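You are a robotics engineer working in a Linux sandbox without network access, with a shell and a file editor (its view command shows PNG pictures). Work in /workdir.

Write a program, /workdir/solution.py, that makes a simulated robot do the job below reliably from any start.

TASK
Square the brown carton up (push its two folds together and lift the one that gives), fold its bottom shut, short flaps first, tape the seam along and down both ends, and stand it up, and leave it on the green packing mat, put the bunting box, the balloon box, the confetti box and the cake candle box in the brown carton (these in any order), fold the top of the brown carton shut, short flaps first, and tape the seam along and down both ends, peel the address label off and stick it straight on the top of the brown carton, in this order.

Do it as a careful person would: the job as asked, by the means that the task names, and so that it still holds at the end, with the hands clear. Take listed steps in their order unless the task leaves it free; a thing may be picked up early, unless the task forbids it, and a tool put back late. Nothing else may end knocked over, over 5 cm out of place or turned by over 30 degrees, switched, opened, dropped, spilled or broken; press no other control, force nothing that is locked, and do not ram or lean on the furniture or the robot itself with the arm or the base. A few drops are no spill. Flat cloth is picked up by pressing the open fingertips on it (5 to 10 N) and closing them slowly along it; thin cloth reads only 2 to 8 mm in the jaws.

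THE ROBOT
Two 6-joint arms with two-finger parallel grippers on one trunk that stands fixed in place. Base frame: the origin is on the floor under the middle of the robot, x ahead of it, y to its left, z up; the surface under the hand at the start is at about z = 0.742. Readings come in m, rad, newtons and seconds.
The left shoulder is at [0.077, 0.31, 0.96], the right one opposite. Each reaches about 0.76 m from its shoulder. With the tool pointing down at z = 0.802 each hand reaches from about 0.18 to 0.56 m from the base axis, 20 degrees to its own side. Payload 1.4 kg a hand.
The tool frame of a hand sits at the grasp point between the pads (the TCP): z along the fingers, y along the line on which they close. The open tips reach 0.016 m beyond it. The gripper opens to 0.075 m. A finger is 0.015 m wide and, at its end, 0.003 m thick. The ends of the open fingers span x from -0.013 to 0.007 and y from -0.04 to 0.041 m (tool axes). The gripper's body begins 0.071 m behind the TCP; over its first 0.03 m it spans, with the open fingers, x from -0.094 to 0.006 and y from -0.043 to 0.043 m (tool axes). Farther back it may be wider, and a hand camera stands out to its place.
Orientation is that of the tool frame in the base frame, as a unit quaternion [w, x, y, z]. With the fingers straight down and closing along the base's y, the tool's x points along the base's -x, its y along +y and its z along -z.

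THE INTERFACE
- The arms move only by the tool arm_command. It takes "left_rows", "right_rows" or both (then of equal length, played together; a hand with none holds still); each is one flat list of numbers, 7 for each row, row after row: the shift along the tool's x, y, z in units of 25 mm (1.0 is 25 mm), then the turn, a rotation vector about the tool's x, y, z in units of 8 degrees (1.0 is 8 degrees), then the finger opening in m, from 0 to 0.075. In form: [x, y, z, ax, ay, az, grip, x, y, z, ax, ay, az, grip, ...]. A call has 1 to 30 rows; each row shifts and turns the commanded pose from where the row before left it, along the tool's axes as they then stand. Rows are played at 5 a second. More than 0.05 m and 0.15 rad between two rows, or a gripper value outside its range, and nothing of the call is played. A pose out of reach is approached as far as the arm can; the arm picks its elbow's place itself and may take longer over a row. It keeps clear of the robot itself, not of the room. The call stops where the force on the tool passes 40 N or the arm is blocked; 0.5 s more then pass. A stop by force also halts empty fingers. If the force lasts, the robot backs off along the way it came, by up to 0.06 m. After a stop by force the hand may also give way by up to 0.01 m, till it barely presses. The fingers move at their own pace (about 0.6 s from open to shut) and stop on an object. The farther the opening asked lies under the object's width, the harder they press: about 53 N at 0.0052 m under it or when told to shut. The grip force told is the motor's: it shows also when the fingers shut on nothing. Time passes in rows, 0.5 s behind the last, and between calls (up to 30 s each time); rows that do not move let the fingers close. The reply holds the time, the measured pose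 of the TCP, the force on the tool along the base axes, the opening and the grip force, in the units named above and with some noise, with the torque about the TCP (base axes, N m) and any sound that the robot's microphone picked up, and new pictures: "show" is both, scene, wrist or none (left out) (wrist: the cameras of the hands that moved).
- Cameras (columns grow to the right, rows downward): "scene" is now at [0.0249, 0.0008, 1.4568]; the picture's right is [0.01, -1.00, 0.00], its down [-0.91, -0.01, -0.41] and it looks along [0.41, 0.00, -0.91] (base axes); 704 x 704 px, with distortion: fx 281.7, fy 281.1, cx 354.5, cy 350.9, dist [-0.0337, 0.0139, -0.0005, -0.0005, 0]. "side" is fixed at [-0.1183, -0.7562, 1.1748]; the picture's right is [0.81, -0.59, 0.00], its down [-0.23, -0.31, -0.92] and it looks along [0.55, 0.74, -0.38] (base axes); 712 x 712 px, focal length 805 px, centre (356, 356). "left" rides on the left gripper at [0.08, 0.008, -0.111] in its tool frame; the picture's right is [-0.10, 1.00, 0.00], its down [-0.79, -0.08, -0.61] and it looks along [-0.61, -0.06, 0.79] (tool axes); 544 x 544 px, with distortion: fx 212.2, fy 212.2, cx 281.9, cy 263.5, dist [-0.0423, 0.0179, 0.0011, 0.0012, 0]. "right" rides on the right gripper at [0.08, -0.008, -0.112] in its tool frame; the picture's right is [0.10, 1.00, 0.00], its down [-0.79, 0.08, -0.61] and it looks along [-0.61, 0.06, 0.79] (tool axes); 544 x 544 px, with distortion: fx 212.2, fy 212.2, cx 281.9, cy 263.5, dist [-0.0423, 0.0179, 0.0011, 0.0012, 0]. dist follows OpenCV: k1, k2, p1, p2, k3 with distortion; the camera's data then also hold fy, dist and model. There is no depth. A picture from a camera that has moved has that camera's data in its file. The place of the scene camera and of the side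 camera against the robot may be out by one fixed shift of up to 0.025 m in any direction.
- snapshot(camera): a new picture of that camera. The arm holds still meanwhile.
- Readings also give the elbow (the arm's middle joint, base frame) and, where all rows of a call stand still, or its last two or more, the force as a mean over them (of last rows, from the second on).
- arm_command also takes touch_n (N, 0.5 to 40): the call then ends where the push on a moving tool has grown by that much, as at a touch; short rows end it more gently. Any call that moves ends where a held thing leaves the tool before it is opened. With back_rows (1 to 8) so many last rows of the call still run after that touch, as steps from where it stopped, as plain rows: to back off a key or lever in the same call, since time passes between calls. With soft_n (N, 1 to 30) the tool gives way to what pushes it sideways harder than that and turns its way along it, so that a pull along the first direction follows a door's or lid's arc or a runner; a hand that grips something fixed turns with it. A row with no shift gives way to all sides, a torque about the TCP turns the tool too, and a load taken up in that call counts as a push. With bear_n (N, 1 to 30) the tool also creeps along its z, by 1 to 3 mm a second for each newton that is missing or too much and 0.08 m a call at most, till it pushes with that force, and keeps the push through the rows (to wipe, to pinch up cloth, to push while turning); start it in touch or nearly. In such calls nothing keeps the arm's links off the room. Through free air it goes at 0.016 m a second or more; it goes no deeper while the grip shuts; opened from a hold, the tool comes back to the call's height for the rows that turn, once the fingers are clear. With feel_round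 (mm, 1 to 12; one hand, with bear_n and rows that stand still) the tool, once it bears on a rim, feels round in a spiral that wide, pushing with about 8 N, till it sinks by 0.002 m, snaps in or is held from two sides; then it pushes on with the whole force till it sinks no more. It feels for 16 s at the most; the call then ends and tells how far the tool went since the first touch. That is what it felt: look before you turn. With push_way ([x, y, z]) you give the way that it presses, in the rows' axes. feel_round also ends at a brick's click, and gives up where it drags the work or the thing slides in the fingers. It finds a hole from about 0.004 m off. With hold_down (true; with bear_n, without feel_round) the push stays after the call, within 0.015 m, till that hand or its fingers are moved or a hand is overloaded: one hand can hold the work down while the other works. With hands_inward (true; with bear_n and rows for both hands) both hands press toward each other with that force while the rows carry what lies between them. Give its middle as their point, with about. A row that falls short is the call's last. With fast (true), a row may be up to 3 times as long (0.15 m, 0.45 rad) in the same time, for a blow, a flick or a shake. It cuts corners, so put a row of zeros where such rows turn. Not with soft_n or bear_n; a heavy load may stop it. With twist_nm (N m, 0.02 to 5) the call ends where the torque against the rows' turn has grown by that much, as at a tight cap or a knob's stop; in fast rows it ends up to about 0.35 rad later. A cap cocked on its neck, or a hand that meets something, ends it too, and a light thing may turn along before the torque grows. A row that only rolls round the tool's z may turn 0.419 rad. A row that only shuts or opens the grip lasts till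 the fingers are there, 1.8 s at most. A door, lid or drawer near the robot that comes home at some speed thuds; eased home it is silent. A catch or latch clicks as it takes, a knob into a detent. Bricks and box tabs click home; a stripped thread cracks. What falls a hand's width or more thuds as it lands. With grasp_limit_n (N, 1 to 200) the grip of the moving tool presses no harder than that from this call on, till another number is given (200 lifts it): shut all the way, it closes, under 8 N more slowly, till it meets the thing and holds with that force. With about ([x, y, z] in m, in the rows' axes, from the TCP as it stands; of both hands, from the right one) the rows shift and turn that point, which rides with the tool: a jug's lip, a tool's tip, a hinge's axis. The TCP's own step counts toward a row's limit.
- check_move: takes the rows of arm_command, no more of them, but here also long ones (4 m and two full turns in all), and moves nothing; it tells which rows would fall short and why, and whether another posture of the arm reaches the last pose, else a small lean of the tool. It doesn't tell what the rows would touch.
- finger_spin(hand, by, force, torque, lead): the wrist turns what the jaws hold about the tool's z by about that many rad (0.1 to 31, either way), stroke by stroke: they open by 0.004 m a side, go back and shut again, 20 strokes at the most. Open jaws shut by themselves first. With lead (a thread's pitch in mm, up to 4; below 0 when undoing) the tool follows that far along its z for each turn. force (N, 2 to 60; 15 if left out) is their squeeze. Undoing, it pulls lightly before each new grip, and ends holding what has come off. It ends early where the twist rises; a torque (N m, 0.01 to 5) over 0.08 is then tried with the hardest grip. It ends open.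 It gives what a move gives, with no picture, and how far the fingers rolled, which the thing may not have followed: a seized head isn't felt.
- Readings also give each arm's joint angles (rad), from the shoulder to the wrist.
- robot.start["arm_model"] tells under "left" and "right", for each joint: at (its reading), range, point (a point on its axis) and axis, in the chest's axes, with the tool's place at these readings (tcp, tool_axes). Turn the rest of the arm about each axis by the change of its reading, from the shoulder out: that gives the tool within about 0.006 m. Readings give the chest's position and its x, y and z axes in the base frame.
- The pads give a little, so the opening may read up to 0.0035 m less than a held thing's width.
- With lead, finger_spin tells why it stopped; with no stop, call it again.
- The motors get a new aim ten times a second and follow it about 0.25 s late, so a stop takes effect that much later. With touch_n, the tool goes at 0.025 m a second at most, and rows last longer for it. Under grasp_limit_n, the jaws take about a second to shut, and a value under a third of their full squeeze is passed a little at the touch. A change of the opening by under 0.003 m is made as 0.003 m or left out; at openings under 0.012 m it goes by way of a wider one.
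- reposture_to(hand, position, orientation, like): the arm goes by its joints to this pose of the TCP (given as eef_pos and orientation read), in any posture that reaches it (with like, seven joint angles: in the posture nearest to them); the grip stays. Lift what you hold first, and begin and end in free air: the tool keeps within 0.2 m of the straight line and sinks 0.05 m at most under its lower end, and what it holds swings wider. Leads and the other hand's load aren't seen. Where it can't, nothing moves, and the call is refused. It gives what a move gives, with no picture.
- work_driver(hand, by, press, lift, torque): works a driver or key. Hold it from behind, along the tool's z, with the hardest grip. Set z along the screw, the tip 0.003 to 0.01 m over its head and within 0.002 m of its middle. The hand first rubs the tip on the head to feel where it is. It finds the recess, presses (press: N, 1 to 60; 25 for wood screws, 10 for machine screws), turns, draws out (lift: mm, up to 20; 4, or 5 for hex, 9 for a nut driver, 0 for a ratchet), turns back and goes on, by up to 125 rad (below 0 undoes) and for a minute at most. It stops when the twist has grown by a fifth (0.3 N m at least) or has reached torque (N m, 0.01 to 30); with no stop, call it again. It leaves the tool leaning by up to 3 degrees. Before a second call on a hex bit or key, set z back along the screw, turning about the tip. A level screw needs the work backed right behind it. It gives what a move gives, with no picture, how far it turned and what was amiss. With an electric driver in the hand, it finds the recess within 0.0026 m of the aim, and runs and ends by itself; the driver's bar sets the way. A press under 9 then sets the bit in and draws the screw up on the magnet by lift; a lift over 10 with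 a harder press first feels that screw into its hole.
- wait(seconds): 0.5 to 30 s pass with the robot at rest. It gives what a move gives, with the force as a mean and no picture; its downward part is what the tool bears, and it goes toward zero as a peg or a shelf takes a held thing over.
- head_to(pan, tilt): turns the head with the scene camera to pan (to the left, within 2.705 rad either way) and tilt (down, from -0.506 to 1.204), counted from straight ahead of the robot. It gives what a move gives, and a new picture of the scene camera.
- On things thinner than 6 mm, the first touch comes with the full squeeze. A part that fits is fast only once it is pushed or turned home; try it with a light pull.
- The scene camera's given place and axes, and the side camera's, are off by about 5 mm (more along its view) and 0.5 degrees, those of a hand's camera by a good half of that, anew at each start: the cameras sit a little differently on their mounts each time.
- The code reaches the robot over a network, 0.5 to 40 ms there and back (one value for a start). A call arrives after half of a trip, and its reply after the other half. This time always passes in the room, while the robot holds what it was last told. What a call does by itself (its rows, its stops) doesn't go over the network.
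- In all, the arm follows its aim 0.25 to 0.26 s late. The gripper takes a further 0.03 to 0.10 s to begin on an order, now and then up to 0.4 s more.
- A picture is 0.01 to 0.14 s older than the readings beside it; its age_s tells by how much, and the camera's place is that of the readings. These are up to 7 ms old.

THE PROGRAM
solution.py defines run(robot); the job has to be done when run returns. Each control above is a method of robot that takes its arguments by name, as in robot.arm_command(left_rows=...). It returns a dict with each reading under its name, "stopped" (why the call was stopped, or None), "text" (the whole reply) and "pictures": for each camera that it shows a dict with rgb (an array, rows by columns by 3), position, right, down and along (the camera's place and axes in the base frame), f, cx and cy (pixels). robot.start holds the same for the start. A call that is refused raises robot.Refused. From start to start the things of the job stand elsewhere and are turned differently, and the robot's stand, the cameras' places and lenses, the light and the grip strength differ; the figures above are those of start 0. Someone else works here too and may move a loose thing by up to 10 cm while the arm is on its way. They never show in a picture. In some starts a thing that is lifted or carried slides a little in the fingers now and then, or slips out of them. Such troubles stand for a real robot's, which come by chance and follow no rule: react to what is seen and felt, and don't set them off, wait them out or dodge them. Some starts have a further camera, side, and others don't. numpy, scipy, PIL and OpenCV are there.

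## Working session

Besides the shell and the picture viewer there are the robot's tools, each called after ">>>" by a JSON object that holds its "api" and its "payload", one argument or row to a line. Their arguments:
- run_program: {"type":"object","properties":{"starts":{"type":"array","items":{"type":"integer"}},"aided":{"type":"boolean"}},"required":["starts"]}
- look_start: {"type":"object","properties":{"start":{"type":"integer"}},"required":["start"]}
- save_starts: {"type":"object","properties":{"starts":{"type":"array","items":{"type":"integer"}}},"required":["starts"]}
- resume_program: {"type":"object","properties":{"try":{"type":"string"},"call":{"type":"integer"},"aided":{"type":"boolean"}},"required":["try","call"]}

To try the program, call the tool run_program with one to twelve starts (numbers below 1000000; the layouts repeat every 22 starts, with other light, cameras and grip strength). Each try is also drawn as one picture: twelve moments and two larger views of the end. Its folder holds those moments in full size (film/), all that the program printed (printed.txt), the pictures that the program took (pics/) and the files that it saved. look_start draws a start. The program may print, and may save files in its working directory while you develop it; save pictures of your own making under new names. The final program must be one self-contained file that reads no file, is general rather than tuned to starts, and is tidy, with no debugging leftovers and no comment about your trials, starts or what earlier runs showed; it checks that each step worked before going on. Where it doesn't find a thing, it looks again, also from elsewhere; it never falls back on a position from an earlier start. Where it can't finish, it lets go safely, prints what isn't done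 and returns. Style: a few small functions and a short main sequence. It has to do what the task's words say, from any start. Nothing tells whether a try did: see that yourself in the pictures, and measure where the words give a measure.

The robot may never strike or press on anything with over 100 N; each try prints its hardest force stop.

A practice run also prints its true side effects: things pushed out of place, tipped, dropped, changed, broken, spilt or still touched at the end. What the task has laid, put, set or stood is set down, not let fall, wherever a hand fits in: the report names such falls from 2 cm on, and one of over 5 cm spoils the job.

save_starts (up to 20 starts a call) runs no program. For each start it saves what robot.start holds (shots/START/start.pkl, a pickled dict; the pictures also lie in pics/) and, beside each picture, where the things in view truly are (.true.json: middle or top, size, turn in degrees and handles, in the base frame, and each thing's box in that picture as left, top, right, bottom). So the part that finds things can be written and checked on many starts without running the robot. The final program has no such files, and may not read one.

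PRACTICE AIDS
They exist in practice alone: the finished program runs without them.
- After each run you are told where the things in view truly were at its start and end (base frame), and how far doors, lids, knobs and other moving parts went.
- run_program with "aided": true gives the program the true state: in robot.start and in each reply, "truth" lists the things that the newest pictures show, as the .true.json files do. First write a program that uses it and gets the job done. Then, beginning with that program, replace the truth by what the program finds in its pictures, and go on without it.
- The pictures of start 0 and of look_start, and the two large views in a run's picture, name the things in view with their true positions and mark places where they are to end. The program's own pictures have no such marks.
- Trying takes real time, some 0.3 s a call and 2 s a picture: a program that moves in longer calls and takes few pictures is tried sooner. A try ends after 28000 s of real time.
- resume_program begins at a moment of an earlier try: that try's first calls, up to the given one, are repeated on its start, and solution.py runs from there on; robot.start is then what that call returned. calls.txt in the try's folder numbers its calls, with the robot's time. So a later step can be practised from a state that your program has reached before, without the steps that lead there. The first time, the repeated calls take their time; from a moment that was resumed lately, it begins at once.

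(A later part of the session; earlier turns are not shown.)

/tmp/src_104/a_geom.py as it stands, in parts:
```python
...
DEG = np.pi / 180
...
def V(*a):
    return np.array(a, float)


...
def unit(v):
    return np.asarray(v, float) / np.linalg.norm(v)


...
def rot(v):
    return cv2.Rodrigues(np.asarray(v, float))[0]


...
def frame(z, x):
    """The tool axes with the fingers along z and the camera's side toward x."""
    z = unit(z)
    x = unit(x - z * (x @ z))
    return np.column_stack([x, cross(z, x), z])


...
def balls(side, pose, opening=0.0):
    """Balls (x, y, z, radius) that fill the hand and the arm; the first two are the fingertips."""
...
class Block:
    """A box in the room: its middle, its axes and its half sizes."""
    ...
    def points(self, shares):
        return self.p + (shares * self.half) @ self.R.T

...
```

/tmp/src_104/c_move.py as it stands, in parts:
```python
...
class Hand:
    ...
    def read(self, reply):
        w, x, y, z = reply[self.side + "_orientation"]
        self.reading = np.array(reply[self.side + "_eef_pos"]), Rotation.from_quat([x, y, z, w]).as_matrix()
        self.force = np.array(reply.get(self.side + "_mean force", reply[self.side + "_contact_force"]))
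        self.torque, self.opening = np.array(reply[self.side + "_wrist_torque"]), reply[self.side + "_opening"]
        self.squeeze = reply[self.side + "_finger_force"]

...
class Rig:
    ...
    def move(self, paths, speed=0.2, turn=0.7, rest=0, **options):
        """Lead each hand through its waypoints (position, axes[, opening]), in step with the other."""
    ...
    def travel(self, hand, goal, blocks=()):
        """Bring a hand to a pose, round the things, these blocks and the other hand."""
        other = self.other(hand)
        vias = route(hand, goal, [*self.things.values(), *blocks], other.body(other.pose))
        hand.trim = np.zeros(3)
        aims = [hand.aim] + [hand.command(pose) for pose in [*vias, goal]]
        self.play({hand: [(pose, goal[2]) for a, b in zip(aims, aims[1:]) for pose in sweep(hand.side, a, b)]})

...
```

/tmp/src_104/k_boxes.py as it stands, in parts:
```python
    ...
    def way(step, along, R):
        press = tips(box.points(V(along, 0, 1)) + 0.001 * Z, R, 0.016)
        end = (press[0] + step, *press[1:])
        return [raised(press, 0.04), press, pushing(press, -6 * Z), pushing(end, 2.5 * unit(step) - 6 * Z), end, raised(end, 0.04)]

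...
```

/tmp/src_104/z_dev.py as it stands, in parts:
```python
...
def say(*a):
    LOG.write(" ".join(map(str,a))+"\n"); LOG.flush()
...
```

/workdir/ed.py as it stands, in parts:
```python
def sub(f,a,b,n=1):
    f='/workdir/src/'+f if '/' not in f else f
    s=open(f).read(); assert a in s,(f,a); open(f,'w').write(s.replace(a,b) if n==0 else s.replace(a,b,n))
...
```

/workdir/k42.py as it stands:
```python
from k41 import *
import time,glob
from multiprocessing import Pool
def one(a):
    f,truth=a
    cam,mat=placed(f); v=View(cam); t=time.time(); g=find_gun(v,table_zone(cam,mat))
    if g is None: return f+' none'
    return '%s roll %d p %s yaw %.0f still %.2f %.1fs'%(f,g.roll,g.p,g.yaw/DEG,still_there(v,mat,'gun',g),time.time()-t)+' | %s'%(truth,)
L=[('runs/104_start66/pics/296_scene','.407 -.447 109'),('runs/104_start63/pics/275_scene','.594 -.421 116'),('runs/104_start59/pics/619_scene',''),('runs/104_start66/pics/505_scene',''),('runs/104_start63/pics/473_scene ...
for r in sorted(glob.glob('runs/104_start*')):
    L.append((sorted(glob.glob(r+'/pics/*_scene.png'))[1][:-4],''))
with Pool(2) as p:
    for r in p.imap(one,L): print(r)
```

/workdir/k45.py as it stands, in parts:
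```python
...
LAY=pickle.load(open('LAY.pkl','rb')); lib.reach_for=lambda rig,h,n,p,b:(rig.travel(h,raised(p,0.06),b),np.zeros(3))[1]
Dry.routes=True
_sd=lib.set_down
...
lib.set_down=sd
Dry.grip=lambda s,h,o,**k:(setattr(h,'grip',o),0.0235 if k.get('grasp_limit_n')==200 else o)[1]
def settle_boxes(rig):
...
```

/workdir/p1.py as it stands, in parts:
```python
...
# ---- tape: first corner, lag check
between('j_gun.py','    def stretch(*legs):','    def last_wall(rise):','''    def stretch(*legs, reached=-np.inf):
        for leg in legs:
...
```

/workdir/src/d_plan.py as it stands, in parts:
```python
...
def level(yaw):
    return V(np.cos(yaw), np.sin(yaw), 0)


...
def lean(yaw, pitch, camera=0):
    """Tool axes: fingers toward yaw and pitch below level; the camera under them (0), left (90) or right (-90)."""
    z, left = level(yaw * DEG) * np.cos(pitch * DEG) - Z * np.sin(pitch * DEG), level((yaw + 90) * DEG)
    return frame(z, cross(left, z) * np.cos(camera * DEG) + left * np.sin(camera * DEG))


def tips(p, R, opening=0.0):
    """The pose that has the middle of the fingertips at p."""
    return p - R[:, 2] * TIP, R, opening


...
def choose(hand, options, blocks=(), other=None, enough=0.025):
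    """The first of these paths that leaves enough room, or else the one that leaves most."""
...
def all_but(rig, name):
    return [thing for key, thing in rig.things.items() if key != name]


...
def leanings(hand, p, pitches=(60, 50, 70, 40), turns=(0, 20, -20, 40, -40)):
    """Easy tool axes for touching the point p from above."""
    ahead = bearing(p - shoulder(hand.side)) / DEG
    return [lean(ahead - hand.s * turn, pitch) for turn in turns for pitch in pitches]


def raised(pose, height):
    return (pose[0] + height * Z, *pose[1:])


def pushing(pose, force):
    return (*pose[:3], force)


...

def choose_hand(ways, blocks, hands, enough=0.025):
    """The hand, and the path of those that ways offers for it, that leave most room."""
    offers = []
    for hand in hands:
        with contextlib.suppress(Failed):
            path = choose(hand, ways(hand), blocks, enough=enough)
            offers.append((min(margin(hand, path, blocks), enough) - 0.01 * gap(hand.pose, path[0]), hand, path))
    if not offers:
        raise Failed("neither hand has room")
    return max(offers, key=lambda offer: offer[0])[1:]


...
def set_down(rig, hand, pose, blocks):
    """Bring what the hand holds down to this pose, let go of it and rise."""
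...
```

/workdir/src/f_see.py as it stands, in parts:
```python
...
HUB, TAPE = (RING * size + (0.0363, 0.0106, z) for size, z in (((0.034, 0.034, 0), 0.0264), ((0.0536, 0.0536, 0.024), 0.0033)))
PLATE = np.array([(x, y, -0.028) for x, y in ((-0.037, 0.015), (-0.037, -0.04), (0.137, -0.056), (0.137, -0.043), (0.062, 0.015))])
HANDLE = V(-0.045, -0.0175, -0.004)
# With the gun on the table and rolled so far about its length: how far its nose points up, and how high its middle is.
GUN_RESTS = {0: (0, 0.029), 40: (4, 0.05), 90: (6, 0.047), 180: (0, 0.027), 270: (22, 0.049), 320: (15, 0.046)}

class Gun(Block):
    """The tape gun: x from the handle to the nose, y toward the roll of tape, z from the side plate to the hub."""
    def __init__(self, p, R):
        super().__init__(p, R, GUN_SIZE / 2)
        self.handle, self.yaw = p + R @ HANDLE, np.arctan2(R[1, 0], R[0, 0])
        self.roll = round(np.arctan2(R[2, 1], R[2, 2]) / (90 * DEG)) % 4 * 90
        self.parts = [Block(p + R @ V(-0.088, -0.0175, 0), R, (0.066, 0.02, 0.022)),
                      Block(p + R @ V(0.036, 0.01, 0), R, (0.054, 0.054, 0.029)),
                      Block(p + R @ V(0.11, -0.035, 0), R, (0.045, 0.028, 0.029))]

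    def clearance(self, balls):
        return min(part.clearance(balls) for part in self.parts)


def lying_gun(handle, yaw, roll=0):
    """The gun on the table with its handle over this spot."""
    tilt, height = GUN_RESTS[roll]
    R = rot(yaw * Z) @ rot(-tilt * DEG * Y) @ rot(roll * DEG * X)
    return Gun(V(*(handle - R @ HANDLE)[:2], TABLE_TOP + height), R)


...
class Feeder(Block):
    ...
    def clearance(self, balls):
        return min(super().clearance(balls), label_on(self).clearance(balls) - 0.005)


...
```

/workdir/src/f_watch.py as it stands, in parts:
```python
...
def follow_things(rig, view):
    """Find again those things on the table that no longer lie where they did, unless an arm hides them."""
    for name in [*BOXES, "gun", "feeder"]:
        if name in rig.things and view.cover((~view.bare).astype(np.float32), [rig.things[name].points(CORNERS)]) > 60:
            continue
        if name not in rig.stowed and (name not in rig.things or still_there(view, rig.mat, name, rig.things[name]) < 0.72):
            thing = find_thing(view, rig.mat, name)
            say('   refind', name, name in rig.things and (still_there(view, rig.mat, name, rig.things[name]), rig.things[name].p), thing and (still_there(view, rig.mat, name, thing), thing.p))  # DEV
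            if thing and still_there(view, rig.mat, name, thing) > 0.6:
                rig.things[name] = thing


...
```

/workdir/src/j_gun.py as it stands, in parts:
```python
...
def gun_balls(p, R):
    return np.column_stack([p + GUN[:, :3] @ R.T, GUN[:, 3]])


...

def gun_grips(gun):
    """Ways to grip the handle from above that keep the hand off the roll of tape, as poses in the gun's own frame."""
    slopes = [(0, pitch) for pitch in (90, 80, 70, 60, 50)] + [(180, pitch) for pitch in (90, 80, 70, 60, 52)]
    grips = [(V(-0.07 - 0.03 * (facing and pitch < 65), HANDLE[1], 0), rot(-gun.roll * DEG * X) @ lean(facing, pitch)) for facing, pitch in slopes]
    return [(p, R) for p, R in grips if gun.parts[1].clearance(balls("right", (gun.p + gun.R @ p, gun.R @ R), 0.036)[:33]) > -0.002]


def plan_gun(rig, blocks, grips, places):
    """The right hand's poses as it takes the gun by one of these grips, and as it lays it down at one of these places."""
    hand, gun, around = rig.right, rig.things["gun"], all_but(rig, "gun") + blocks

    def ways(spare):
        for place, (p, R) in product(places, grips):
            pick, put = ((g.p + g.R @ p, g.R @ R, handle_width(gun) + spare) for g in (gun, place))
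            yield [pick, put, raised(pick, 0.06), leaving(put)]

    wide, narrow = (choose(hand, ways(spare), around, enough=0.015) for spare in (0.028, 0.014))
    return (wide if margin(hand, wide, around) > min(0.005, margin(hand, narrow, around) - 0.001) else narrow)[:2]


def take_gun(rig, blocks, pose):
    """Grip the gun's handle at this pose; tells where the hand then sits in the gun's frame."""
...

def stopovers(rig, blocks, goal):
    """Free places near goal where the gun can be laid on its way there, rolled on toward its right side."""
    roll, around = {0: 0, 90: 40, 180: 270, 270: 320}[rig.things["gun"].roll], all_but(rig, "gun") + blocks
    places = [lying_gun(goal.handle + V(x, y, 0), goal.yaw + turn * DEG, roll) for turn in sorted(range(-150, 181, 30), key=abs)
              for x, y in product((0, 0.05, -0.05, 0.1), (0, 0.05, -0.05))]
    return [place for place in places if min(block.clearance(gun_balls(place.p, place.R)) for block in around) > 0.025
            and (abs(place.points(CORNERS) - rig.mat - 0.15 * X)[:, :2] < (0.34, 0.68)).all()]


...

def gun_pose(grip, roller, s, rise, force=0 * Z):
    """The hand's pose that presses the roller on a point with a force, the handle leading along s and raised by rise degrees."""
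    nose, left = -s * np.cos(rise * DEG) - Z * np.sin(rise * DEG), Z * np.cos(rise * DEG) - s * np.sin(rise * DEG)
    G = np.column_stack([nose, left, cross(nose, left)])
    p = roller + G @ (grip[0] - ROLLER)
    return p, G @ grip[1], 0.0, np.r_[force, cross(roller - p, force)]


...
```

View /workdir/m.png

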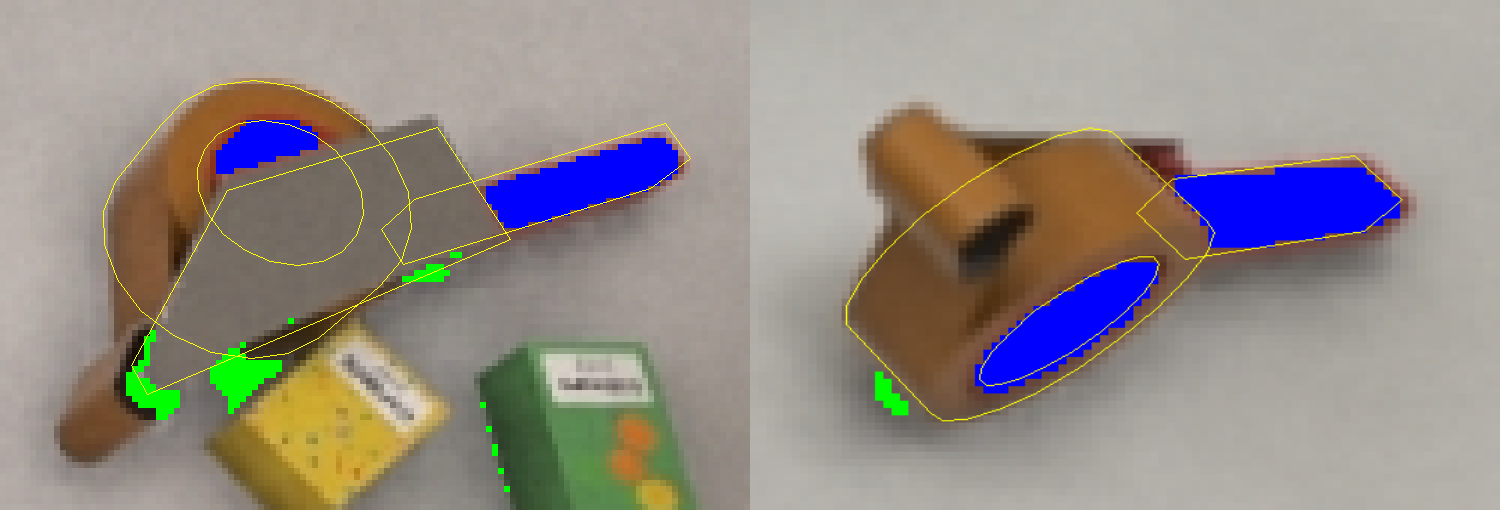

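```bash
cd /workdir && python3 - <<'E'
from ed import sub
sub('src/f_see.py','((-0.037, 0.015), (-0.037, -0.04), (0.137, -0.056), (0.137, -0.043), (0.062, 0.015))','((-0.037, 0.02), (-0.037, -0.04), (0.137, -0.056), (0.137, -0.043), (0.064, 0.02))')
sub('src/f_watch.py','name, thing) > 0.6:','name, thing) > (0.45 if name == "gun" else 0.6):')
sub('k45.py',"Dry.routes=True","Dry.routes=True; lib.check_grip=lambda *a:0")
E
python3 k42.py | head -5; python3 k45.py
```

```text
runs/104_start66/pics/296_scene roll 180 p [ 0.403 -0.451  0.767] yaw 108 still 0.67 1.3s | .407 -.447 109
runs/104_start63/pics/275_scene roll 270 p [ 0.582 -0.41   0.789] yaw 118 still 0.73 1.3s | .594 -.421 116
runs/104_start59/pics/619_scene roll 0 p [ 0.594 -0.251  0.769] yaw -162 still 0.80 1.2s | 
runs/104_start66/pics/505_scene roll 180 p [ 0.403 -0.451  0.767] yaw 108 still 0.67 1.2s | 
runs/104_start63/pics/473_scene roll 270 p [ 0.583 -0.41   0.789] yaw 118 still 0.70 1.2s | 
Traceback (most recent call last):
  File "<stdin>", line 4, in <module>
  File "/workdir/ed.py", line 3, in sub
    s=open(f).read(); assert a in s,(f,a); open(f,'w').write(s.replace(a,b) if n==0 else s.replace(a,b,n))
      ~~~~^^^
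FileNotFoundError: [Errno 2] No such file or directory: '/workdir/src/k45.py'
multiprocessing.pool.RemoteTraceback: 
"""
Traceback (most recent call last):
  File "/workdir/k45.py", line 17, in one
    while lib.make_room(rig,c) is not None: settle_boxes(rig)
          ~~~~~~~~~~~~~^^^^^^^
  File "/workdir/src/m_job.py", line 41, in make_room
    return set_aside(rig, carton, hand_for(rig, name), name, reserved)
  File "/workdir/src/k_boxes.py", line 104, in set_aside
    take_box(rig, hand, name, pick, carton.blocks())
    ~~~~~~~~^^^^^^^^^^^^^^^^^^^^^^^^^^^^^^^^^^^^^^^^
  File "/workdir/src/k_boxes.py", line 24, in take_box
    check_grip(hand, name)
    ~~~~~~~~~~^^^^^^^^^^^^
  File "/workdir/src/k_boxes.py", line 34, in check_grip
    raise Failed(f"the {name} isn't in the fingers")
lib.Failed: the balloon box isn't in the fingers
"""

The above exception was the direct cause of the following exception:

Traceback (most recent call last):
  File "/workdir/k45.py", line 42, in <module>
    for r in p.imap(one,[int(a) for a in sys.argv[1:]] or range(44)): print(r,flush=True)
             ~~~~~~^^^^^^^^^^^^^^^^^^^^^^^^^^^^^^^^^^^^^^^^^^^^^^^^^
lib.Failed: the balloon box isn't in the fingers
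```

```bash
cd /workdir && sed -i 's/^Dry.routes=True$/Dry.routes=True; lib.check_grip=lambda *a:0/' k45.py && python3 k45.py 2>&1 | cut -c1-330
```

```text
0 mat 0.435 1s 0(0.55 -0.41 107) 0(0.47 -0.38 -85) OK
1 mat 0.485 1s 90(0.62 -0.40 119) FAIL there is no room for the right hand ['plan_gun', '<genexpr>', 'choose'] [(-1.718, 'r:reach@2 -1.718')]
2 mat 0.485 1s 180(0.55 -0.44 110) FAIL there is no room for the right hand ['plan_gun', '<genexpr>', 'choose'] [(-0.026, 'r:table/ball16@1 -0.026')]
3 mat 0.435 2s 270(0.44 -0.51 75) 0(0.47 -0.33 -85) 0(0.47 -0.38 -85) OK
4 mat 0.585 5s 0(0.61 -0.48 117) box 0(0.61 -0.48 117) retry [-1271 r:reach@2 -1.271] 0(0.61 -0.48 117) FAIL there is no room for the right hand ['plan_gun', '<genexpr>', 'choose'] [(-1.271, 'r:reach@2 -1.271')]
5 mat 0.435 0s 90(0.69 -0.33 162) FAIL there is no room for the right hand ['plan_gun', '<genexpr>', 'choose'] [(-2.24, 'r:reach@2 -2.240')]
6 mat 0.485 1s 180(0.75 -0.42 158) FAIL there is no room for the right hand ['plan_gun', '<genexpr>', 'choose'] [(-2.182, 'r:reach@2 -2.182')]
7 mat 0.435 1s 270(0.55 -0.45 100) FAIL there is no room for the right hand ['plan_gun', '<genexpr>', 'choose'] [(-1.124, 'r:reach@2 -1.124')]
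8 mat 0.535 1s 0(0.72 -0.31 153) FAIL there is no room for the right hand ['plan_gun', '<genexpr>', 'choose'] [(-1.932, 'r:reach@2 -1.932')]
9 mat 0.535 0s 90(0.66 -0.29 163) FAIL there is no room for the right hand ['plan_gun', '<genexpr>', 'choose'] [(-2.056, 'r:reach@2 -2.056')]
10 mat 0.535 3s 180(0.49 -0.41 86) box 180(0.49 -0.41 86) retry 180(0.49 -0.41 86) FAIL there is no room for the right hand ['plan_gun', '<genexpr>', 'choose'] [(-0.023, 'r:blk5/ball32@3 -0.023')]
11 mat 0.535 0s 270(0.59 -0.39 102) FAIL there is no room for the right hand ['plan_gun', '<genexpr>', 'choose'] [(-1.339, 'r:reach@2 -1.339')]
12 mat 0.485 1s 0(0.57 -0.41 100) 0(0.47 -0.38 -85) OK
13 mat 0.485 3s 90(0.46 -0.41 72) 0(0.57 -0.43 -25) 0(0.47 -0.38 -85) OK
14 mat 0.485 4s 180(0.60 -0.44 138) box 180(0.60 -0.44 138) retry 180(0.60 -0.44 138) FAIL there is no room for the right hand ['plan_gun', '<genexpr>', 'choose'] [(-1.109, 'r:reach@2 -1.109')]
15 mat 0.485 1s 270(0.65 -0.46 129) FAIL there is no room for the right hand ['plan_gun', '<genexpr>', 'choose'] [(-2.108, 'r:reach@2 -2.108')]
16 mat 0.485 1s 0(0.66 -0.16 -160) FAIL there is no room for the right hand ['plan_gun', '<genexpr>', 'choose'] [(-1.553, 'r:reach@2 -1.553')]
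17 mat 0.485 1s 90(0.69 -0.33 161) FAIL there is no room for the right hand ['plan_gun', '<genexpr>', 'choose'] [(-2.296, 'r:reach@2 -2.296')]
18 mat 0.435 0s 180(0.61 -0.36 128) FAIL there is no room for the right hand ['plan_gun', '<genexpr>', 'choose'] [(-1.063, 'r:reach@2 -1.063')]
19 mat 0.435 1s 270(0.51 -0.42 80) 0(0.47 -0.38 -85) OK
20 mat 0.485 1s 0(0.52 -0.38 80) 0(0.47 -0.38 -85) OK
21 mat 0.485 0s 90(0.65 -0.49 120) FAIL there is no room for the right hand ['plan_gun', '<genexpr>', 'choose'] [(-2.139, 'r:reach@2 -2.139')]
22 mat 0.435 3s 270(0.28 -0.38 23) box 270(0.28 -0.38 23) retry 270(0.28 -0.38 23) FAIL there is no room for the right hand ['plan_gun', '<genexpr>', 'choose'] [(-1.022, 'r:plinth/ball24@0 -0.022')]
23 mat 0.485 1s 0(0.63 -0.40 130) FAIL there is no room for the right hand ['plan_gun', '<genexpr>', 'choose'] [(-1.29, 'r:reach@2 -1.290')]
24 mat 0.485 2s 90(0.46 -0.41 81) 0(0.52 -0.38 155) 0(0.47 -0.38 -85) OK
25 mat 0.435 1s 180(0.59 -0.44 119) FAIL there is no room for the right hand ['plan_gun', '<genexpr>', 'choose'] [(-1.07, 'r:reach@2 -1.070')]
26 mat 0.585 4s 270(0.67 -0.28 173) FAIL there is no room for the right hand ['set_aside', 'choose'] []
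27 mat 0.435 1s 0(0.65 -0.36 148) FAIL there is no room for the right hand ['plan_gun', '<genexpr>', 'choose'] [(-1.399, 'r:reach@2 -1.399')]
28 mat 0.485 3s 90(0.35 -0.36 34) box 90(0.35 -0.36 34) 0(0.52 -0.43 -25) 0(0.47 -0.38 -85) OK
29 mat 0.435 1s 180(0.46 -0.44 78) FAIL there is no room for the right hand ['plan_gun', '<genexpr>', 'choose'] [(-0.013, 'r:blk5/ball35@1 -0.013')]
30 mat 0.535 1s 270(0.72 -0.27 -173) FAIL there is no room for the right hand ['plan_gun', '<genexpr>', 'choose'] [(-2.587, 'r:reach@2 -2.587')]
31 mat 0.535 5s 0(0.47 -0.41 78) box 0(0.47 -0.41 78) 0(0.51 -0.38 -85) OK
32 mat 0.535 1s 90(0.69 -0.35 150) FAIL there is no room for the right hand ['plan_gun', '<genexpr>', 'choose'] [(-2.298, 'r:reach@2 -2.298')]
33 mat 0.535 1s 180(0.58 -0.39 122) FAIL there is no room for the right hand ['plan_gun', '<genexpr>', 'choose'] [(-0.026, 'r:table/ball16@1 -0.026')]
34 mat 0.485 1s 270(0.63 -0.38 135) FAIL there is no room for the right hand ['plan_gun', '<genexpr>', 'choose'] [(-1.801, 'r:reach@2 -1.801')]
35 mat 0.485 1s 0(0.69 -0.31 180) FAIL there is no room for the right hand ['plan_gun', '<genexpr>', 'choose'] [(-1.644, 'r:reach@2 -1.644')]
36 mat 0.485 3s 90(0.69 -0.30 162) FAIL there is no room for the right hand ['plan_gun', '<genexpr>', 'choose'] [(-2.228, 'r:reach@2 -2.228')]
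37 mat 0.485 1s 180(0.65 -0.40 149) FAIL there is no room for the right hand ['plan_gun', '<genexpr>', 'choose'] [(-1.364, 'r:reach@2 -1.364')]
38 mat 0.485 1s 270(0.67 -0.45 125) FAIL there is no room for the right hand ['plan_gun', '<genexpr>', 'choose'] [(-2.211, 'r:reach@2 -2.211')]
39 mat 0.485 1s 0(0.55 -0.43 101) 0(0.47 -0.38 -85) OK
40 mat 0.435 0s 90(0.58 -0.45 121) FAIL there is no room for the right hand ['plan_gun', '<genexpr>', 'choose'] [(-1.462, 'r:reach@2 -1.462')]
41 mat 0.435 2s 180(0.35 -0.35 32) box 180(0.35 -0.35 32) retry 180(0.35 -0.35 32) FAIL there is no room for the right hand ['plan_gun', '<genexpr>', 'choose'] [(-0.025, 'r:blk5/ball35@3 -0.025')]
42 mat 0.485 0s 270(0.54 -0.39 117) FAIL there is no room for the right hand ['plan_gun', '<genexpr>', 'choose'] [(-1.077, 'r:reach@2 -1.077')]
43 mat 0.485 1s 0(0.60 -0.45 113) FAIL there is no room for the right hand ['plan_gun', '<genexpr>', 'choose'] [(-1.181, 'r:reach@2 -1.181')]
```

```bash
cd /workdir && sed -n 1,125p src/k_boxes.py; grep -l "> drag" runs/*/log.txt | tail -5
```

```text
# ---------------------------------------------------------------- the boxes

def box_grip(box, pitch, along, opening):
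    """The pose that has the box between the pads, along so far from its middle, the fingers pointing down toward its x."""
    return box.p + box.R @ V(along, 0, max(box.half[2] - 0.008, 0.019 - box.half[2])), box.R @ lean(0, pitch), opening


def both_ways(box):
    return box, Block(box.p, box.R @ rot(np.pi * Z), box.half)


def filling(box):
    """Balls of no size all over the box."""
    return np.column_stack([box.points(np.array(list(product((-1, -0.5, 0, 0.5, 1), (-1, 0, 1), (-0.7, 1))))), np.zeros(30)])


def take_box(rig, hand, name, pose, blocks):
    """Grip the box in this pose and lift it."""
    reach_for(rig, hand, name, pose, blocks)
    rig.move({hand: [pose]}, speed=0.08, rest=1)
    rig.grip(hand, 0.0, grasp_limit_n=12)
    check_grip(hand, name)
    corners = rig.things.pop(name).points(np.array(list(product((-1, 0, 1), (-1, 1), (-1, 1)))))
    hand.hold(np.column_stack([(corners - pose[0]) @ pose[1], np.zeros(len(corners))]), 0.4, source=pose)
    rig.move({hand: [raised(pose, 0.06)[:2]]}, speed=0.1)
    check_grip(hand, name)


def check_grip(hand, name):
    """Make sure that the fingers hold the box by its width or, if it lay on its side, by its height."""
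    if not (abs(hand.opening + 0.001 - BOXES[name][1:]) < (0.005, 0.003)).any():
        raise Failed(f"the {name} isn't in the fingers")


def lies_well(rig, hand, name, box, reserved, spare=0.0):
    """Whether a box that lies so is out of the reserved blocks, with room for the slanting grip that lays it in the carton."""
    picks, around = [box_grip(side, 50, 0.015, OPEN) for side in both_ways(box)], all_but(rig, name) + reserved[1:]
    return (min(block.clearance(filling(box)) for block in reserved) > 0.004 + spare
            and any(margin(hand, [pick, raised(pick, 0.06)], around, floor=0.004) > 0.004 + spare for pick in picks))


def well_on_table(rig, box):
    P = filling(box)[:, :3] - rig.mat
    return P[:, 0].min() > -0.185 and abs(P[:, 1]).max() < 0.625


def picks_for(hand, box, around):
    """The grips that have room round the box, each as how it slants and where along, and as a pose."""
    for opening, along, pitch, side in product((OPEN, 2 * box.half[1] + 0.013), (0, 0.018, -0.018), (85, 65, 45), both_ways(box)):
        pick = box_grip(side, pitch, along, opening)
        if margin(hand, [pick, raised(pick, 0.06), (*pick[:2], 2 * box.half[1])], around, floor=0.003) > 0.003:
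            yield (pitch, along), pick


def drag(rig, carton, hand, name):
    """Draw the box, with the fingertips on its top, to where there is more room round it."""
    box, around = rig.things[name], all_but(rig, name) + carton.blocks()

    def moved(step):
        return Block(box.p + step, box.R, box.half)

    def room(step):
        return min(block.clearance(filling(moved(step))) for block in around)

    def way(step, along, R):
        press = tips(box.points(V(along, 0, 1)) + 0.001 * Z, R, 0.016)
        end = (press[0] + step, *press[1:])
        return [raised(press, 0.04), press, pushing(press, -6 * Z), pushing(end, 2.5 * unit(step) - 6 * Z), end, raised(end, 0.04)]

    steps = [length * level(heading * DEG) for length in (0.035, 0.055, 0.08) for heading in range(0, 360, 30)]
    steps = [step for step in steps if min(room(step * 0.3), room(step * 0.6), room(step) - 0.006) > min(room(0 * Z), 0.003) - 0.001
             and (well_on_table(rig, moved(step)) or step @ (rig.mat - box.p) > 0.015)]
    steps.sort(key=lambda step: 100 * np.linalg.norm(step) - len(list(picks_for(hand, moved(step), around))))
    path = choose(hand, (way(step, along, R) for step in steps[:8] for along in (0, 0.5, -0.5)
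                         for R in leanings(hand, box.p, (70, 50, 35), (0, 40, -40, 80))), around, enough=0.004)
    say('   drag', (path[3][0] - path[1][0]) * 1000, '%.3f' % margin(hand, path, around))  # DEV
    reach_for(rig, hand, name, path[1], carton.blocks())
    rig.move({hand: path[1:]}, speed=0.04)
    rig.things[name] = moved(path[3][0] - path[1][0])
    return carton


def set_aside(rig, carton, hand, name, reserved):
    """Move the box to the nearest spot where it lies well; where it can't be taken, drag it first."""
    box, around = rig.things[name], all_but(rig, name) + carton.blocks()

    def free(there, spare):
        return (well_on_table(rig, there) and min(block.clearance(filling(there)) for block in around) > 0.007 + 3.5 * spare
                and lies_well(rig, hand, name, there, reserved, spare))

    spots = [Block(V(x, hand.s * y, box.p[2]), rot(yaw * DEG * Z), box.half)
             for x in rig.mat[0] + np.arange(-0.15, 0.2, 0.02) for y in np.arange(0.25, 0.71, 0.025) for yaw in (0, 90, 45, -45)]
    spots.sort(key=lambda there: np.linalg.norm(there.p - box.p) - 0.9 * abs(there.p[1]))
    picks = list(picks_for(hand, box, around))
    if not picks or rig.troubled % 4 == 3:
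        return drag(rig, carton, hand, name)
    picks = (picks[5 * rig.troubled % len(picks):] + picks)[:3]
    ways = ([pick, *[raised(box_grip(end, *grip, pick[2]), height) for height in (0.06, 0.002)]]
            for spare in (0.008, 0.004, 0.0015) for there in spots if free(there, spare)
            for grip, pick in picks for end in both_ways(there))
    pick, _, place = choose(hand, ways, around, enough=0.003)
    take_box(rig, hand, name, pick, carton.blocks())
    set_down(rig, hand, place, carton.blocks())
    return carton


def stowing(hand, carton, box, row):
    """Ways to lay a box flat in the carton's half that is farther from the hand, in the far row (1) or the near one (-1)."""
    onward, away = -hand.s * carton.seam, cross(carton.seam, Z)
    middle = carton.middle + onward * (LONG / 2 - 0.009 - box.half[0]) - (TALL / 2 - 1.5 * BOARD - box.half[2]) * Z
    places = ((0.038, 15), (0.034, 12), (0.03, 8)) if row > 0 else ((0.027, 6), (0.023, 0))
    for (across, tilt), pitch, grip in product(places, (50, 45, 55, 40), (0.064, 0.056, 0.072)):
        there = Block(middle + row * across * away + box.half[1] * np.sin(tilt * DEG) * Z,
                      rot(row * tilt * DEG * -carton.seam) @ rot(bearing(onward) * Z), box.half)
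        along = min(grip - (middle - carton.middle) @ onward, box.half[0] - 0.012)
        pose = box_grip(there, pitch, along, 2 * box.half[1] + 0.006)
        yield there, (pitch, along), [(pose[0] + height * Z - row * away * inward, *pose[1:])
                                      for height, inward in ((0.195, across), (0.14, across), (0.09, 0.7 * across), (0.045, 0.005), (0, 0))]


def lower(rig, carton, hand, name, path, shove):
    """Take the held box down along the path into the carton; with shove, it pushes the box beside it to the far wall on its way."""
    rig.travel(hand, (*path[0][:2], 0.0), carton.blocks())
runs/101_start65/log.txt
runs/103_start36/log.txt
```

```bash
cd /workdir && cat > /tmp/p2.py <<'E'
import sys; sys.path.insert(0,'/workdir')
from ed import sub
F='f_see.py'
sub(F,'180: (0, 0.027), 270:','180: (0, 0.027), 258: (22, 0.052), 270:')
sub(F,'''                      Block(p + R @ V(0.11, -0.035, 0), R, (0.045, 0.028, 0.029))]''','''                      Block(p + R @ V(0.11, -0.035, 0), R, (0.045, 0.028, 0.029)),
                      Block(p + R @ V(0, -0.01, -0.028), R, (0.037, 0.03, 0.001))]''')
F='j_gun.py'
s=open('src/'+F).read()
a=s.index('def gun_grips'); b=s.index('def plan_gun')
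s=s[:a]+'''def gun_grips(gun):
    """Ways to grip the handle from above that keep the hand off the rest of the gun, as poses in the gun's own frame."""
    for along, facing, pitch in product((-0.07, -0.09), (0, 180), (90, 80, 70, 60, 50)):
        p, R = V(along, HANDLE[1], 0), rot(-gun.roll * DEG * X) @ lean(facing, pitch)
        body = balls("right", (gun.p + gun.R @ p, gun.R @ R), 0.036)
        if min(part.clearance(body) for part in gun.parts[1:]) > -0.001 + 0.004 * (gun.roll > 0):
            yield p, R


'''+s[b:]
a=s.index('def stopovers'); b=s.index('def gun_pose')
s=s[:a]+'''def gun_room(rig, gun, blocks):
    """The room between the gun, if it lay so, and the other things or the table's edges."""
    body = gun_balls(gun.p, gun.R)
    edge = (V(0.38, 0.7) - abs(body[:, :2] - rig.mat[:2] - (0.15, 0))).min()
    return min(edge, *[block.clearance(body) for block in all_but(rig, "gun") + blocks])


def stopovers(rig, blocks, goal):
    """Free places near goal where the gun can be laid on its way there, rolled on toward its right side."""
    roll = {0: 0, 90: 40, 180: 258, 270: 320}[rig.things["gun"].roll]
    places = [lying_gun(goal.handle + V(x, y, 0), goal.yaw + turn * DEG, roll) for turn in sorted(range(-150, 181, 30), key=abs)
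              for x, y in product((0, 0.05, -0.05, 0.1, 0.15), (0, 0.05, -0.05, 0.1, -0.1))]
    return [place for place in places if gun_room(rig, place, blocks) > 0.025]


def drag_gun(rig, carton):
    """Draw the gun, with the fingertips on its roll of tape, till its handle is easier to reach."""
    gun, hand, blocks = rig.things["gun"], rig.right, carton.blocks()
    tape = gun.p + TAPE @ gun.R.T
    spot, least = V(*tape.mean(0)[:2], tape[:, 2].max() + 0.002), min(gun_room(rig, gun, blocks), 0.008) - 0.002
    steps = [length * level(heading * DEG) for length in (0.04, 0.08, 0.12, 0.16) for heading in range(0, 360, 20)]
    steps = [step for step in steps if all(gun_room(rig, Gun(gun.p + step * t, gun.R), blocks) > least for t in (0.25, 0.5, 0.75, 1))]
    steps.sort(key=lambda step: np.linalg.norm((gun.handle + step)[:2] - (0.45, -0.36)))
    path = choose(hand, (dragging(spot, step, R, 11) for step in steps[:8] for R in leanings(hand, spot, (70, 55, 40, 30), (0, 30, -30))),
                  all_but(rig, "gun") + blocks, enough=0.012)
    say('   drag gun', (path[3][0] - path[1][0]) * 1000)  # DEV
    rig.travel(hand, path[0], blocks)
    rig.move({hand: path[1:]}, speed=0.05)
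    rig.things["gun"] = Gun(gun.p + path[3][0] - path[1][0], gun.R)
    return carton


def carry_gun(rig, carton, pick, put):
    gun, blocks, turn = rig.things["gun"], carton.blocks(), put[1] @ pick[1].T
    take_gun(rig, blocks, pick)
    rig.move({rig.right: [raised(pick, 0.06)[:2]]}, speed=0.08)
    set_down(rig, rig.right, put, blocks)
    laid = Gun(put[0] + turn @ (gun.p - pick[0]), turn @ gun.R)
    rig.things["gun"] = lying_gun(laid.handle, laid.yaw, laid.roll)
    return carton


def move_gun(rig, carton, goal):
    """Lay the gun like goal or, where no one grip will do for that, bring it a step nearer."""
    gun, blocks = rig.things["gun"], carton.blocks()
    for places in ([] if gun.roll else [goal], stopovers(rig, blocks, goal)):
        try:
            poses = plan_gun(rig, blocks, list(gun_grips(gun)), places)
        except Failed:
            continue
        return carry_gun(rig, carton, *poses)
    return drag_gun(rig, carton)


'''+s[b:]
open('src/'+F,'w').write(s)
sub('k_boxes.py','''    def way(step, along, R):
        press = tips(box.points(V(along, 0, 1)) + 0.001 * Z, R, 0.016)
        end = (press[0] + step, *press[1:])
        return [raised(press, 0.04), press, pushing(press, -6 * Z), pushing(end, 2.5 * unit(step) - 6 * Z), end, raised(end, 0.04)]

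''','')
sub('k_boxes.py','''(way(step, along, R) for step''','''(dragging(box.points(V(along, 0, 1)) + 0.001 * Z, step, R, 6) for step''')
sub('d_plan.py','''def choose_hand(''','''def dragging(spot, step, R, force):
    """The path by which the fingertips press on this spot and draw it on by step."""
    press = tips(spot, R, 0.016)
    end = (press[0] + step, *press[1:])
    return [raised(press, 0.04), press, pushing(press, -force * Z), pushing(end, force * (0.42 * unit(step) - Z)), end, raised(end, 0.04)]


def choose_hand(''')
E
python3 /tmp/p2.py && sed -i 's/0.0235 if k/(0.03 if s.things["gun"].roll%180 else 0.022) if k/' k45.py && python3 k45.py 2>&1 | cut -c1-330
```

```text
0 mat 0.435 1s 0(0.55 -0.41 107) 0(0.47 -0.38 -85) OK
1 mat 0.485 3s 90(0.62 -0.40 119) 90(0.46 -0.40 119) 0(0.47 -0.33 155) 0(0.47 -0.38 -85) OK
2 mat 0.485 8s 180(0.55 -0.44 110) 270(0.52 -0.48 -115) 0(0.52 -0.33 -85) 0(0.47 -0.38 -85) OK
3 mat 0.435 2s 270(0.44 -0.51 75) 0(0.47 -0.38 -85) OK
4 mat 0.585 7s 0(0.61 -0.48 117) box 0(0.61 -0.48 117) [-1111 r:reach@2 -1.111] 0(0.59 -0.40 117) 0(0.53 -0.38 -85) OK
5 mat 0.435 3s 90(0.69 -0.33 162) 90(0.53 -0.33 162) 90(0.45 -0.33 162) 0(0.47 -0.28 155) 0(0.47 -0.38 -85) OK
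6 mat 0.485 7s 180(0.75 -0.42 158) 180(0.60 -0.37 158) 270(0.57 -0.38 -115) 270(0.49 -0.41 -115) 0(0.52 -0.38 -85) 0(0.47 -0.38 -85) OK
7 mat 0.435 3s 270(0.55 -0.45 100) 270(0.45 -0.37 100) 0(0.47 -0.38 -85) OK
8 mat 0.535 3s 0(0.72 -0.31 153) [-1724 r:reach@2 -1.724] 0(0.65 -0.33 153) [-1131 r:reach@2 -1.131] 0(0.62 -0.31 153) 0(0.51 -0.38 -85) OK
9 mat 0.535 7s 90(0.66 -0.29 163) 90(0.51 -0.34 163) 90(0.51 -0.38 163) 90(0.50 -0.34 163) 90(0.51 -0.38 163) 90(0.50 -0.34 163) 90(0.51 -0.38 163) 90(0.50 -0.34 163) 90(0.51 -0.38 163) LOOP
10 mat 0.535 14s 180(0.49 -0.41 86) box 180(0.49 -0.41 86) 270(0.66 -0.38 -85) 270(0.50 -0.38 -85) 0(0.51 -0.38 -85) OK
11 mat 0.535 4s 270(0.59 -0.39 102) 270(0.47 -0.39 102) 0(0.51 -0.33 -85) 0(0.51 -0.38 -85) OK
12 mat 0.485 1s 0(0.57 -0.41 100) 0(0.47 -0.38 -85) OK
13 mat 0.485 3s 90(0.46 -0.41 72) 0(0.57 -0.43 -25) 0(0.47 -0.38 -85) OK
14 mat 0.485 9s 180(0.60 -0.44 138) box 180(0.60 -0.44 138) 270(0.57 -0.38 -115) 270(0.49 -0.35 -115) 0(0.47 -0.33 -85) 0(0.47 -0.38 -85) OK
15 mat 0.485 5s 270(0.65 -0.46 129) 270(0.53 -0.35 129) 0(0.47 -0.33 -85) 0(0.47 -0.38 -85) OK
16 mat 0.485 2s 0(0.66 -0.16 -160) [-1319 r:reach@2 -1.319] 0(0.54 -0.27 -160) 0(0.47 -0.43 -85) OK
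17 mat 0.485 5s 90(0.69 -0.33 161) 90(0.54 -0.28 161) 90(0.46 -0.28 161) 0(0.57 -0.38 125) 0(0.47 -0.38 -85) OK
18 mat 0.435 6s 180(0.61 -0.36 128) 270(0.52 -0.48 -115) 0(0.52 -0.33 -85) 0(0.47 -0.38 -85) OK
19 mat 0.435 1s 270(0.51 -0.42 80) 0(0.47 -0.38 -85) OK
20 mat 0.485 1s 0(0.52 -0.38 80) 0(0.47 -0.38 -85) OK
21 mat 0.485 3s 90(0.65 -0.49 120) 90(0.53 -0.38 120) 90(0.45 -0.38 120) 0(0.47 -0.28 155) 0(0.47 -0.38 -85) OK
22 mat 0.435 6s 270(0.28 -0.38 23) box 270(0.28 -0.38 23) 270(0.44 -0.38 23) 0(0.47 -0.38 -85) OK
23 mat 0.485 2s 0(0.63 -0.40 130) [-1117 r:reach@2 -1.117] 0(0.56 -0.37 130) 0(0.47 -0.38 -85) OK
24 mat 0.485 5s 90(0.46 -0.41 81) 0(0.47 -0.33 155) 0(0.47 -0.38 -85) OK
25 mat 0.435 6s 180(0.59 -0.44 119) 270(0.57 -0.38 -115) 270(0.49 -0.38 -115) 0(0.47 -0.38 -85) OK
26 mat 0.585 4s 270(0.67 -0.28 173) FAIL there is no room for the right hand ['set_aside', 'choose'] []
27 mat 0.435 2s 0(0.65 -0.36 148) [-1191 r:reach@2 -1.191] 0(0.50 -0.30 148) 0(0.47 -0.38 -85) OK
28 mat 0.485 4s 90(0.35 -0.36 34) box 90(0.35 -0.36 34) 0(0.52 -0.48 -55) 0(0.47 -0.38 -85) OK
29 mat 0.435 12s 180(0.46 -0.44 78) 270(0.62 -0.38 -115) 270(0.46 -0.38 -115) 0(0.47 -0.38 -85) OK
30 mat 0.535 9s 270(0.72 -0.27 -173) 270(0.63 -0.34 -173) 270(0.59 -0.34 -173) 270(0.62 -0.37 -173) 270(0.59 -0.34 -173) 270(0.62 -0.37 -173) 270(0.59 -0.34 -173) 270(0.62 -0.37 -173) 270(0.59 -0.34 -173) LOOP
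31 mat 0.535 5s 0(0.47 -0.41 78) box 0(0.47 -0.41 78) 0(0.51 -0.38 -85) OK
32 mat 0.535 6s 90(0.69 -0.35 150) 90(0.53 -0.35 150) 90(0.49 -0.35 150) 90(0.49 -0.39 150) 90(0.48 -0.35 150) 0(0.51 -0.33 155) 0(0.51 -0.38 -85) OK
33 mat 0.535 6s 180(0.58 -0.39 122) 270(0.56 -0.38 -115) 270(0.53 -0.35 -115) 0(0.51 -0.33 -85) 0(0.51 -0.38 -85) OK
34 mat 0.485 3s 270(0.63 -0.38 135) 270(0.51 -0.34 135) 0(0.52 -0.33 -85) 0(0.47 -0.38 -85) OK
35 mat 0.485 2s 0(0.69 -0.31 180) [-1408 r:reach@2 -1.408] 0(0.58 -0.35 180) 0(0.47 -0.38 -85) OK
36 mat 0.485 7s 90(0.69 -0.30 162) 90(0.53 -0.30 162) 90(0.49 -0.31 162) 90(0.45 -0.30 162) 0(0.57 -0.38 125) 0(0.47 -0.38 -85) OK
37 mat 0.485 9s 180(0.65 -0.40 149) 180(0.50 -0.34 149) 270(0.57 -0.38 -115) 270(0.49 -0.35 -115) 0(0.47 -0.33 -85) 0(0.47 -0.38 -85) OK
38 mat 0.485 4s 270(0.67 -0.45 125) 270(0.52 -0.40 125) 0(0.52 -0.33 -85) 0(0.47 -0.43 -85) OK
39 mat 0.485 1s 0(0.55 -0.43 101) 0(0.47 -0.38 -85) OK
40 mat 0.435 2s 90(0.58 -0.45 121) 90(0.45 -0.35 121) 0(0.47 -0.33 155) 0(0.47 -0.38 -85) OK
41 mat 0.435 11s 180(0.35 -0.35 32) box 180(0.35 -0.35 32) 270(0.62 -0.48 -85) 270(0.50 -0.38 -85) 0(0.47 -0.38 -85) OK
42 mat 0.485 4s 270(0.54 -0.39 117) 270(0.47 -0.36 117) 0(0.47 -0.33 -85) 0(0.47 -0.38 -85) OK
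43 mat 0.485 2s 0(0.60 -0.45 113) [-1045 r:reach@2 -1.045] 0(0.54 -0.40 113) 0(0.47 -0.38 -85) OK
```

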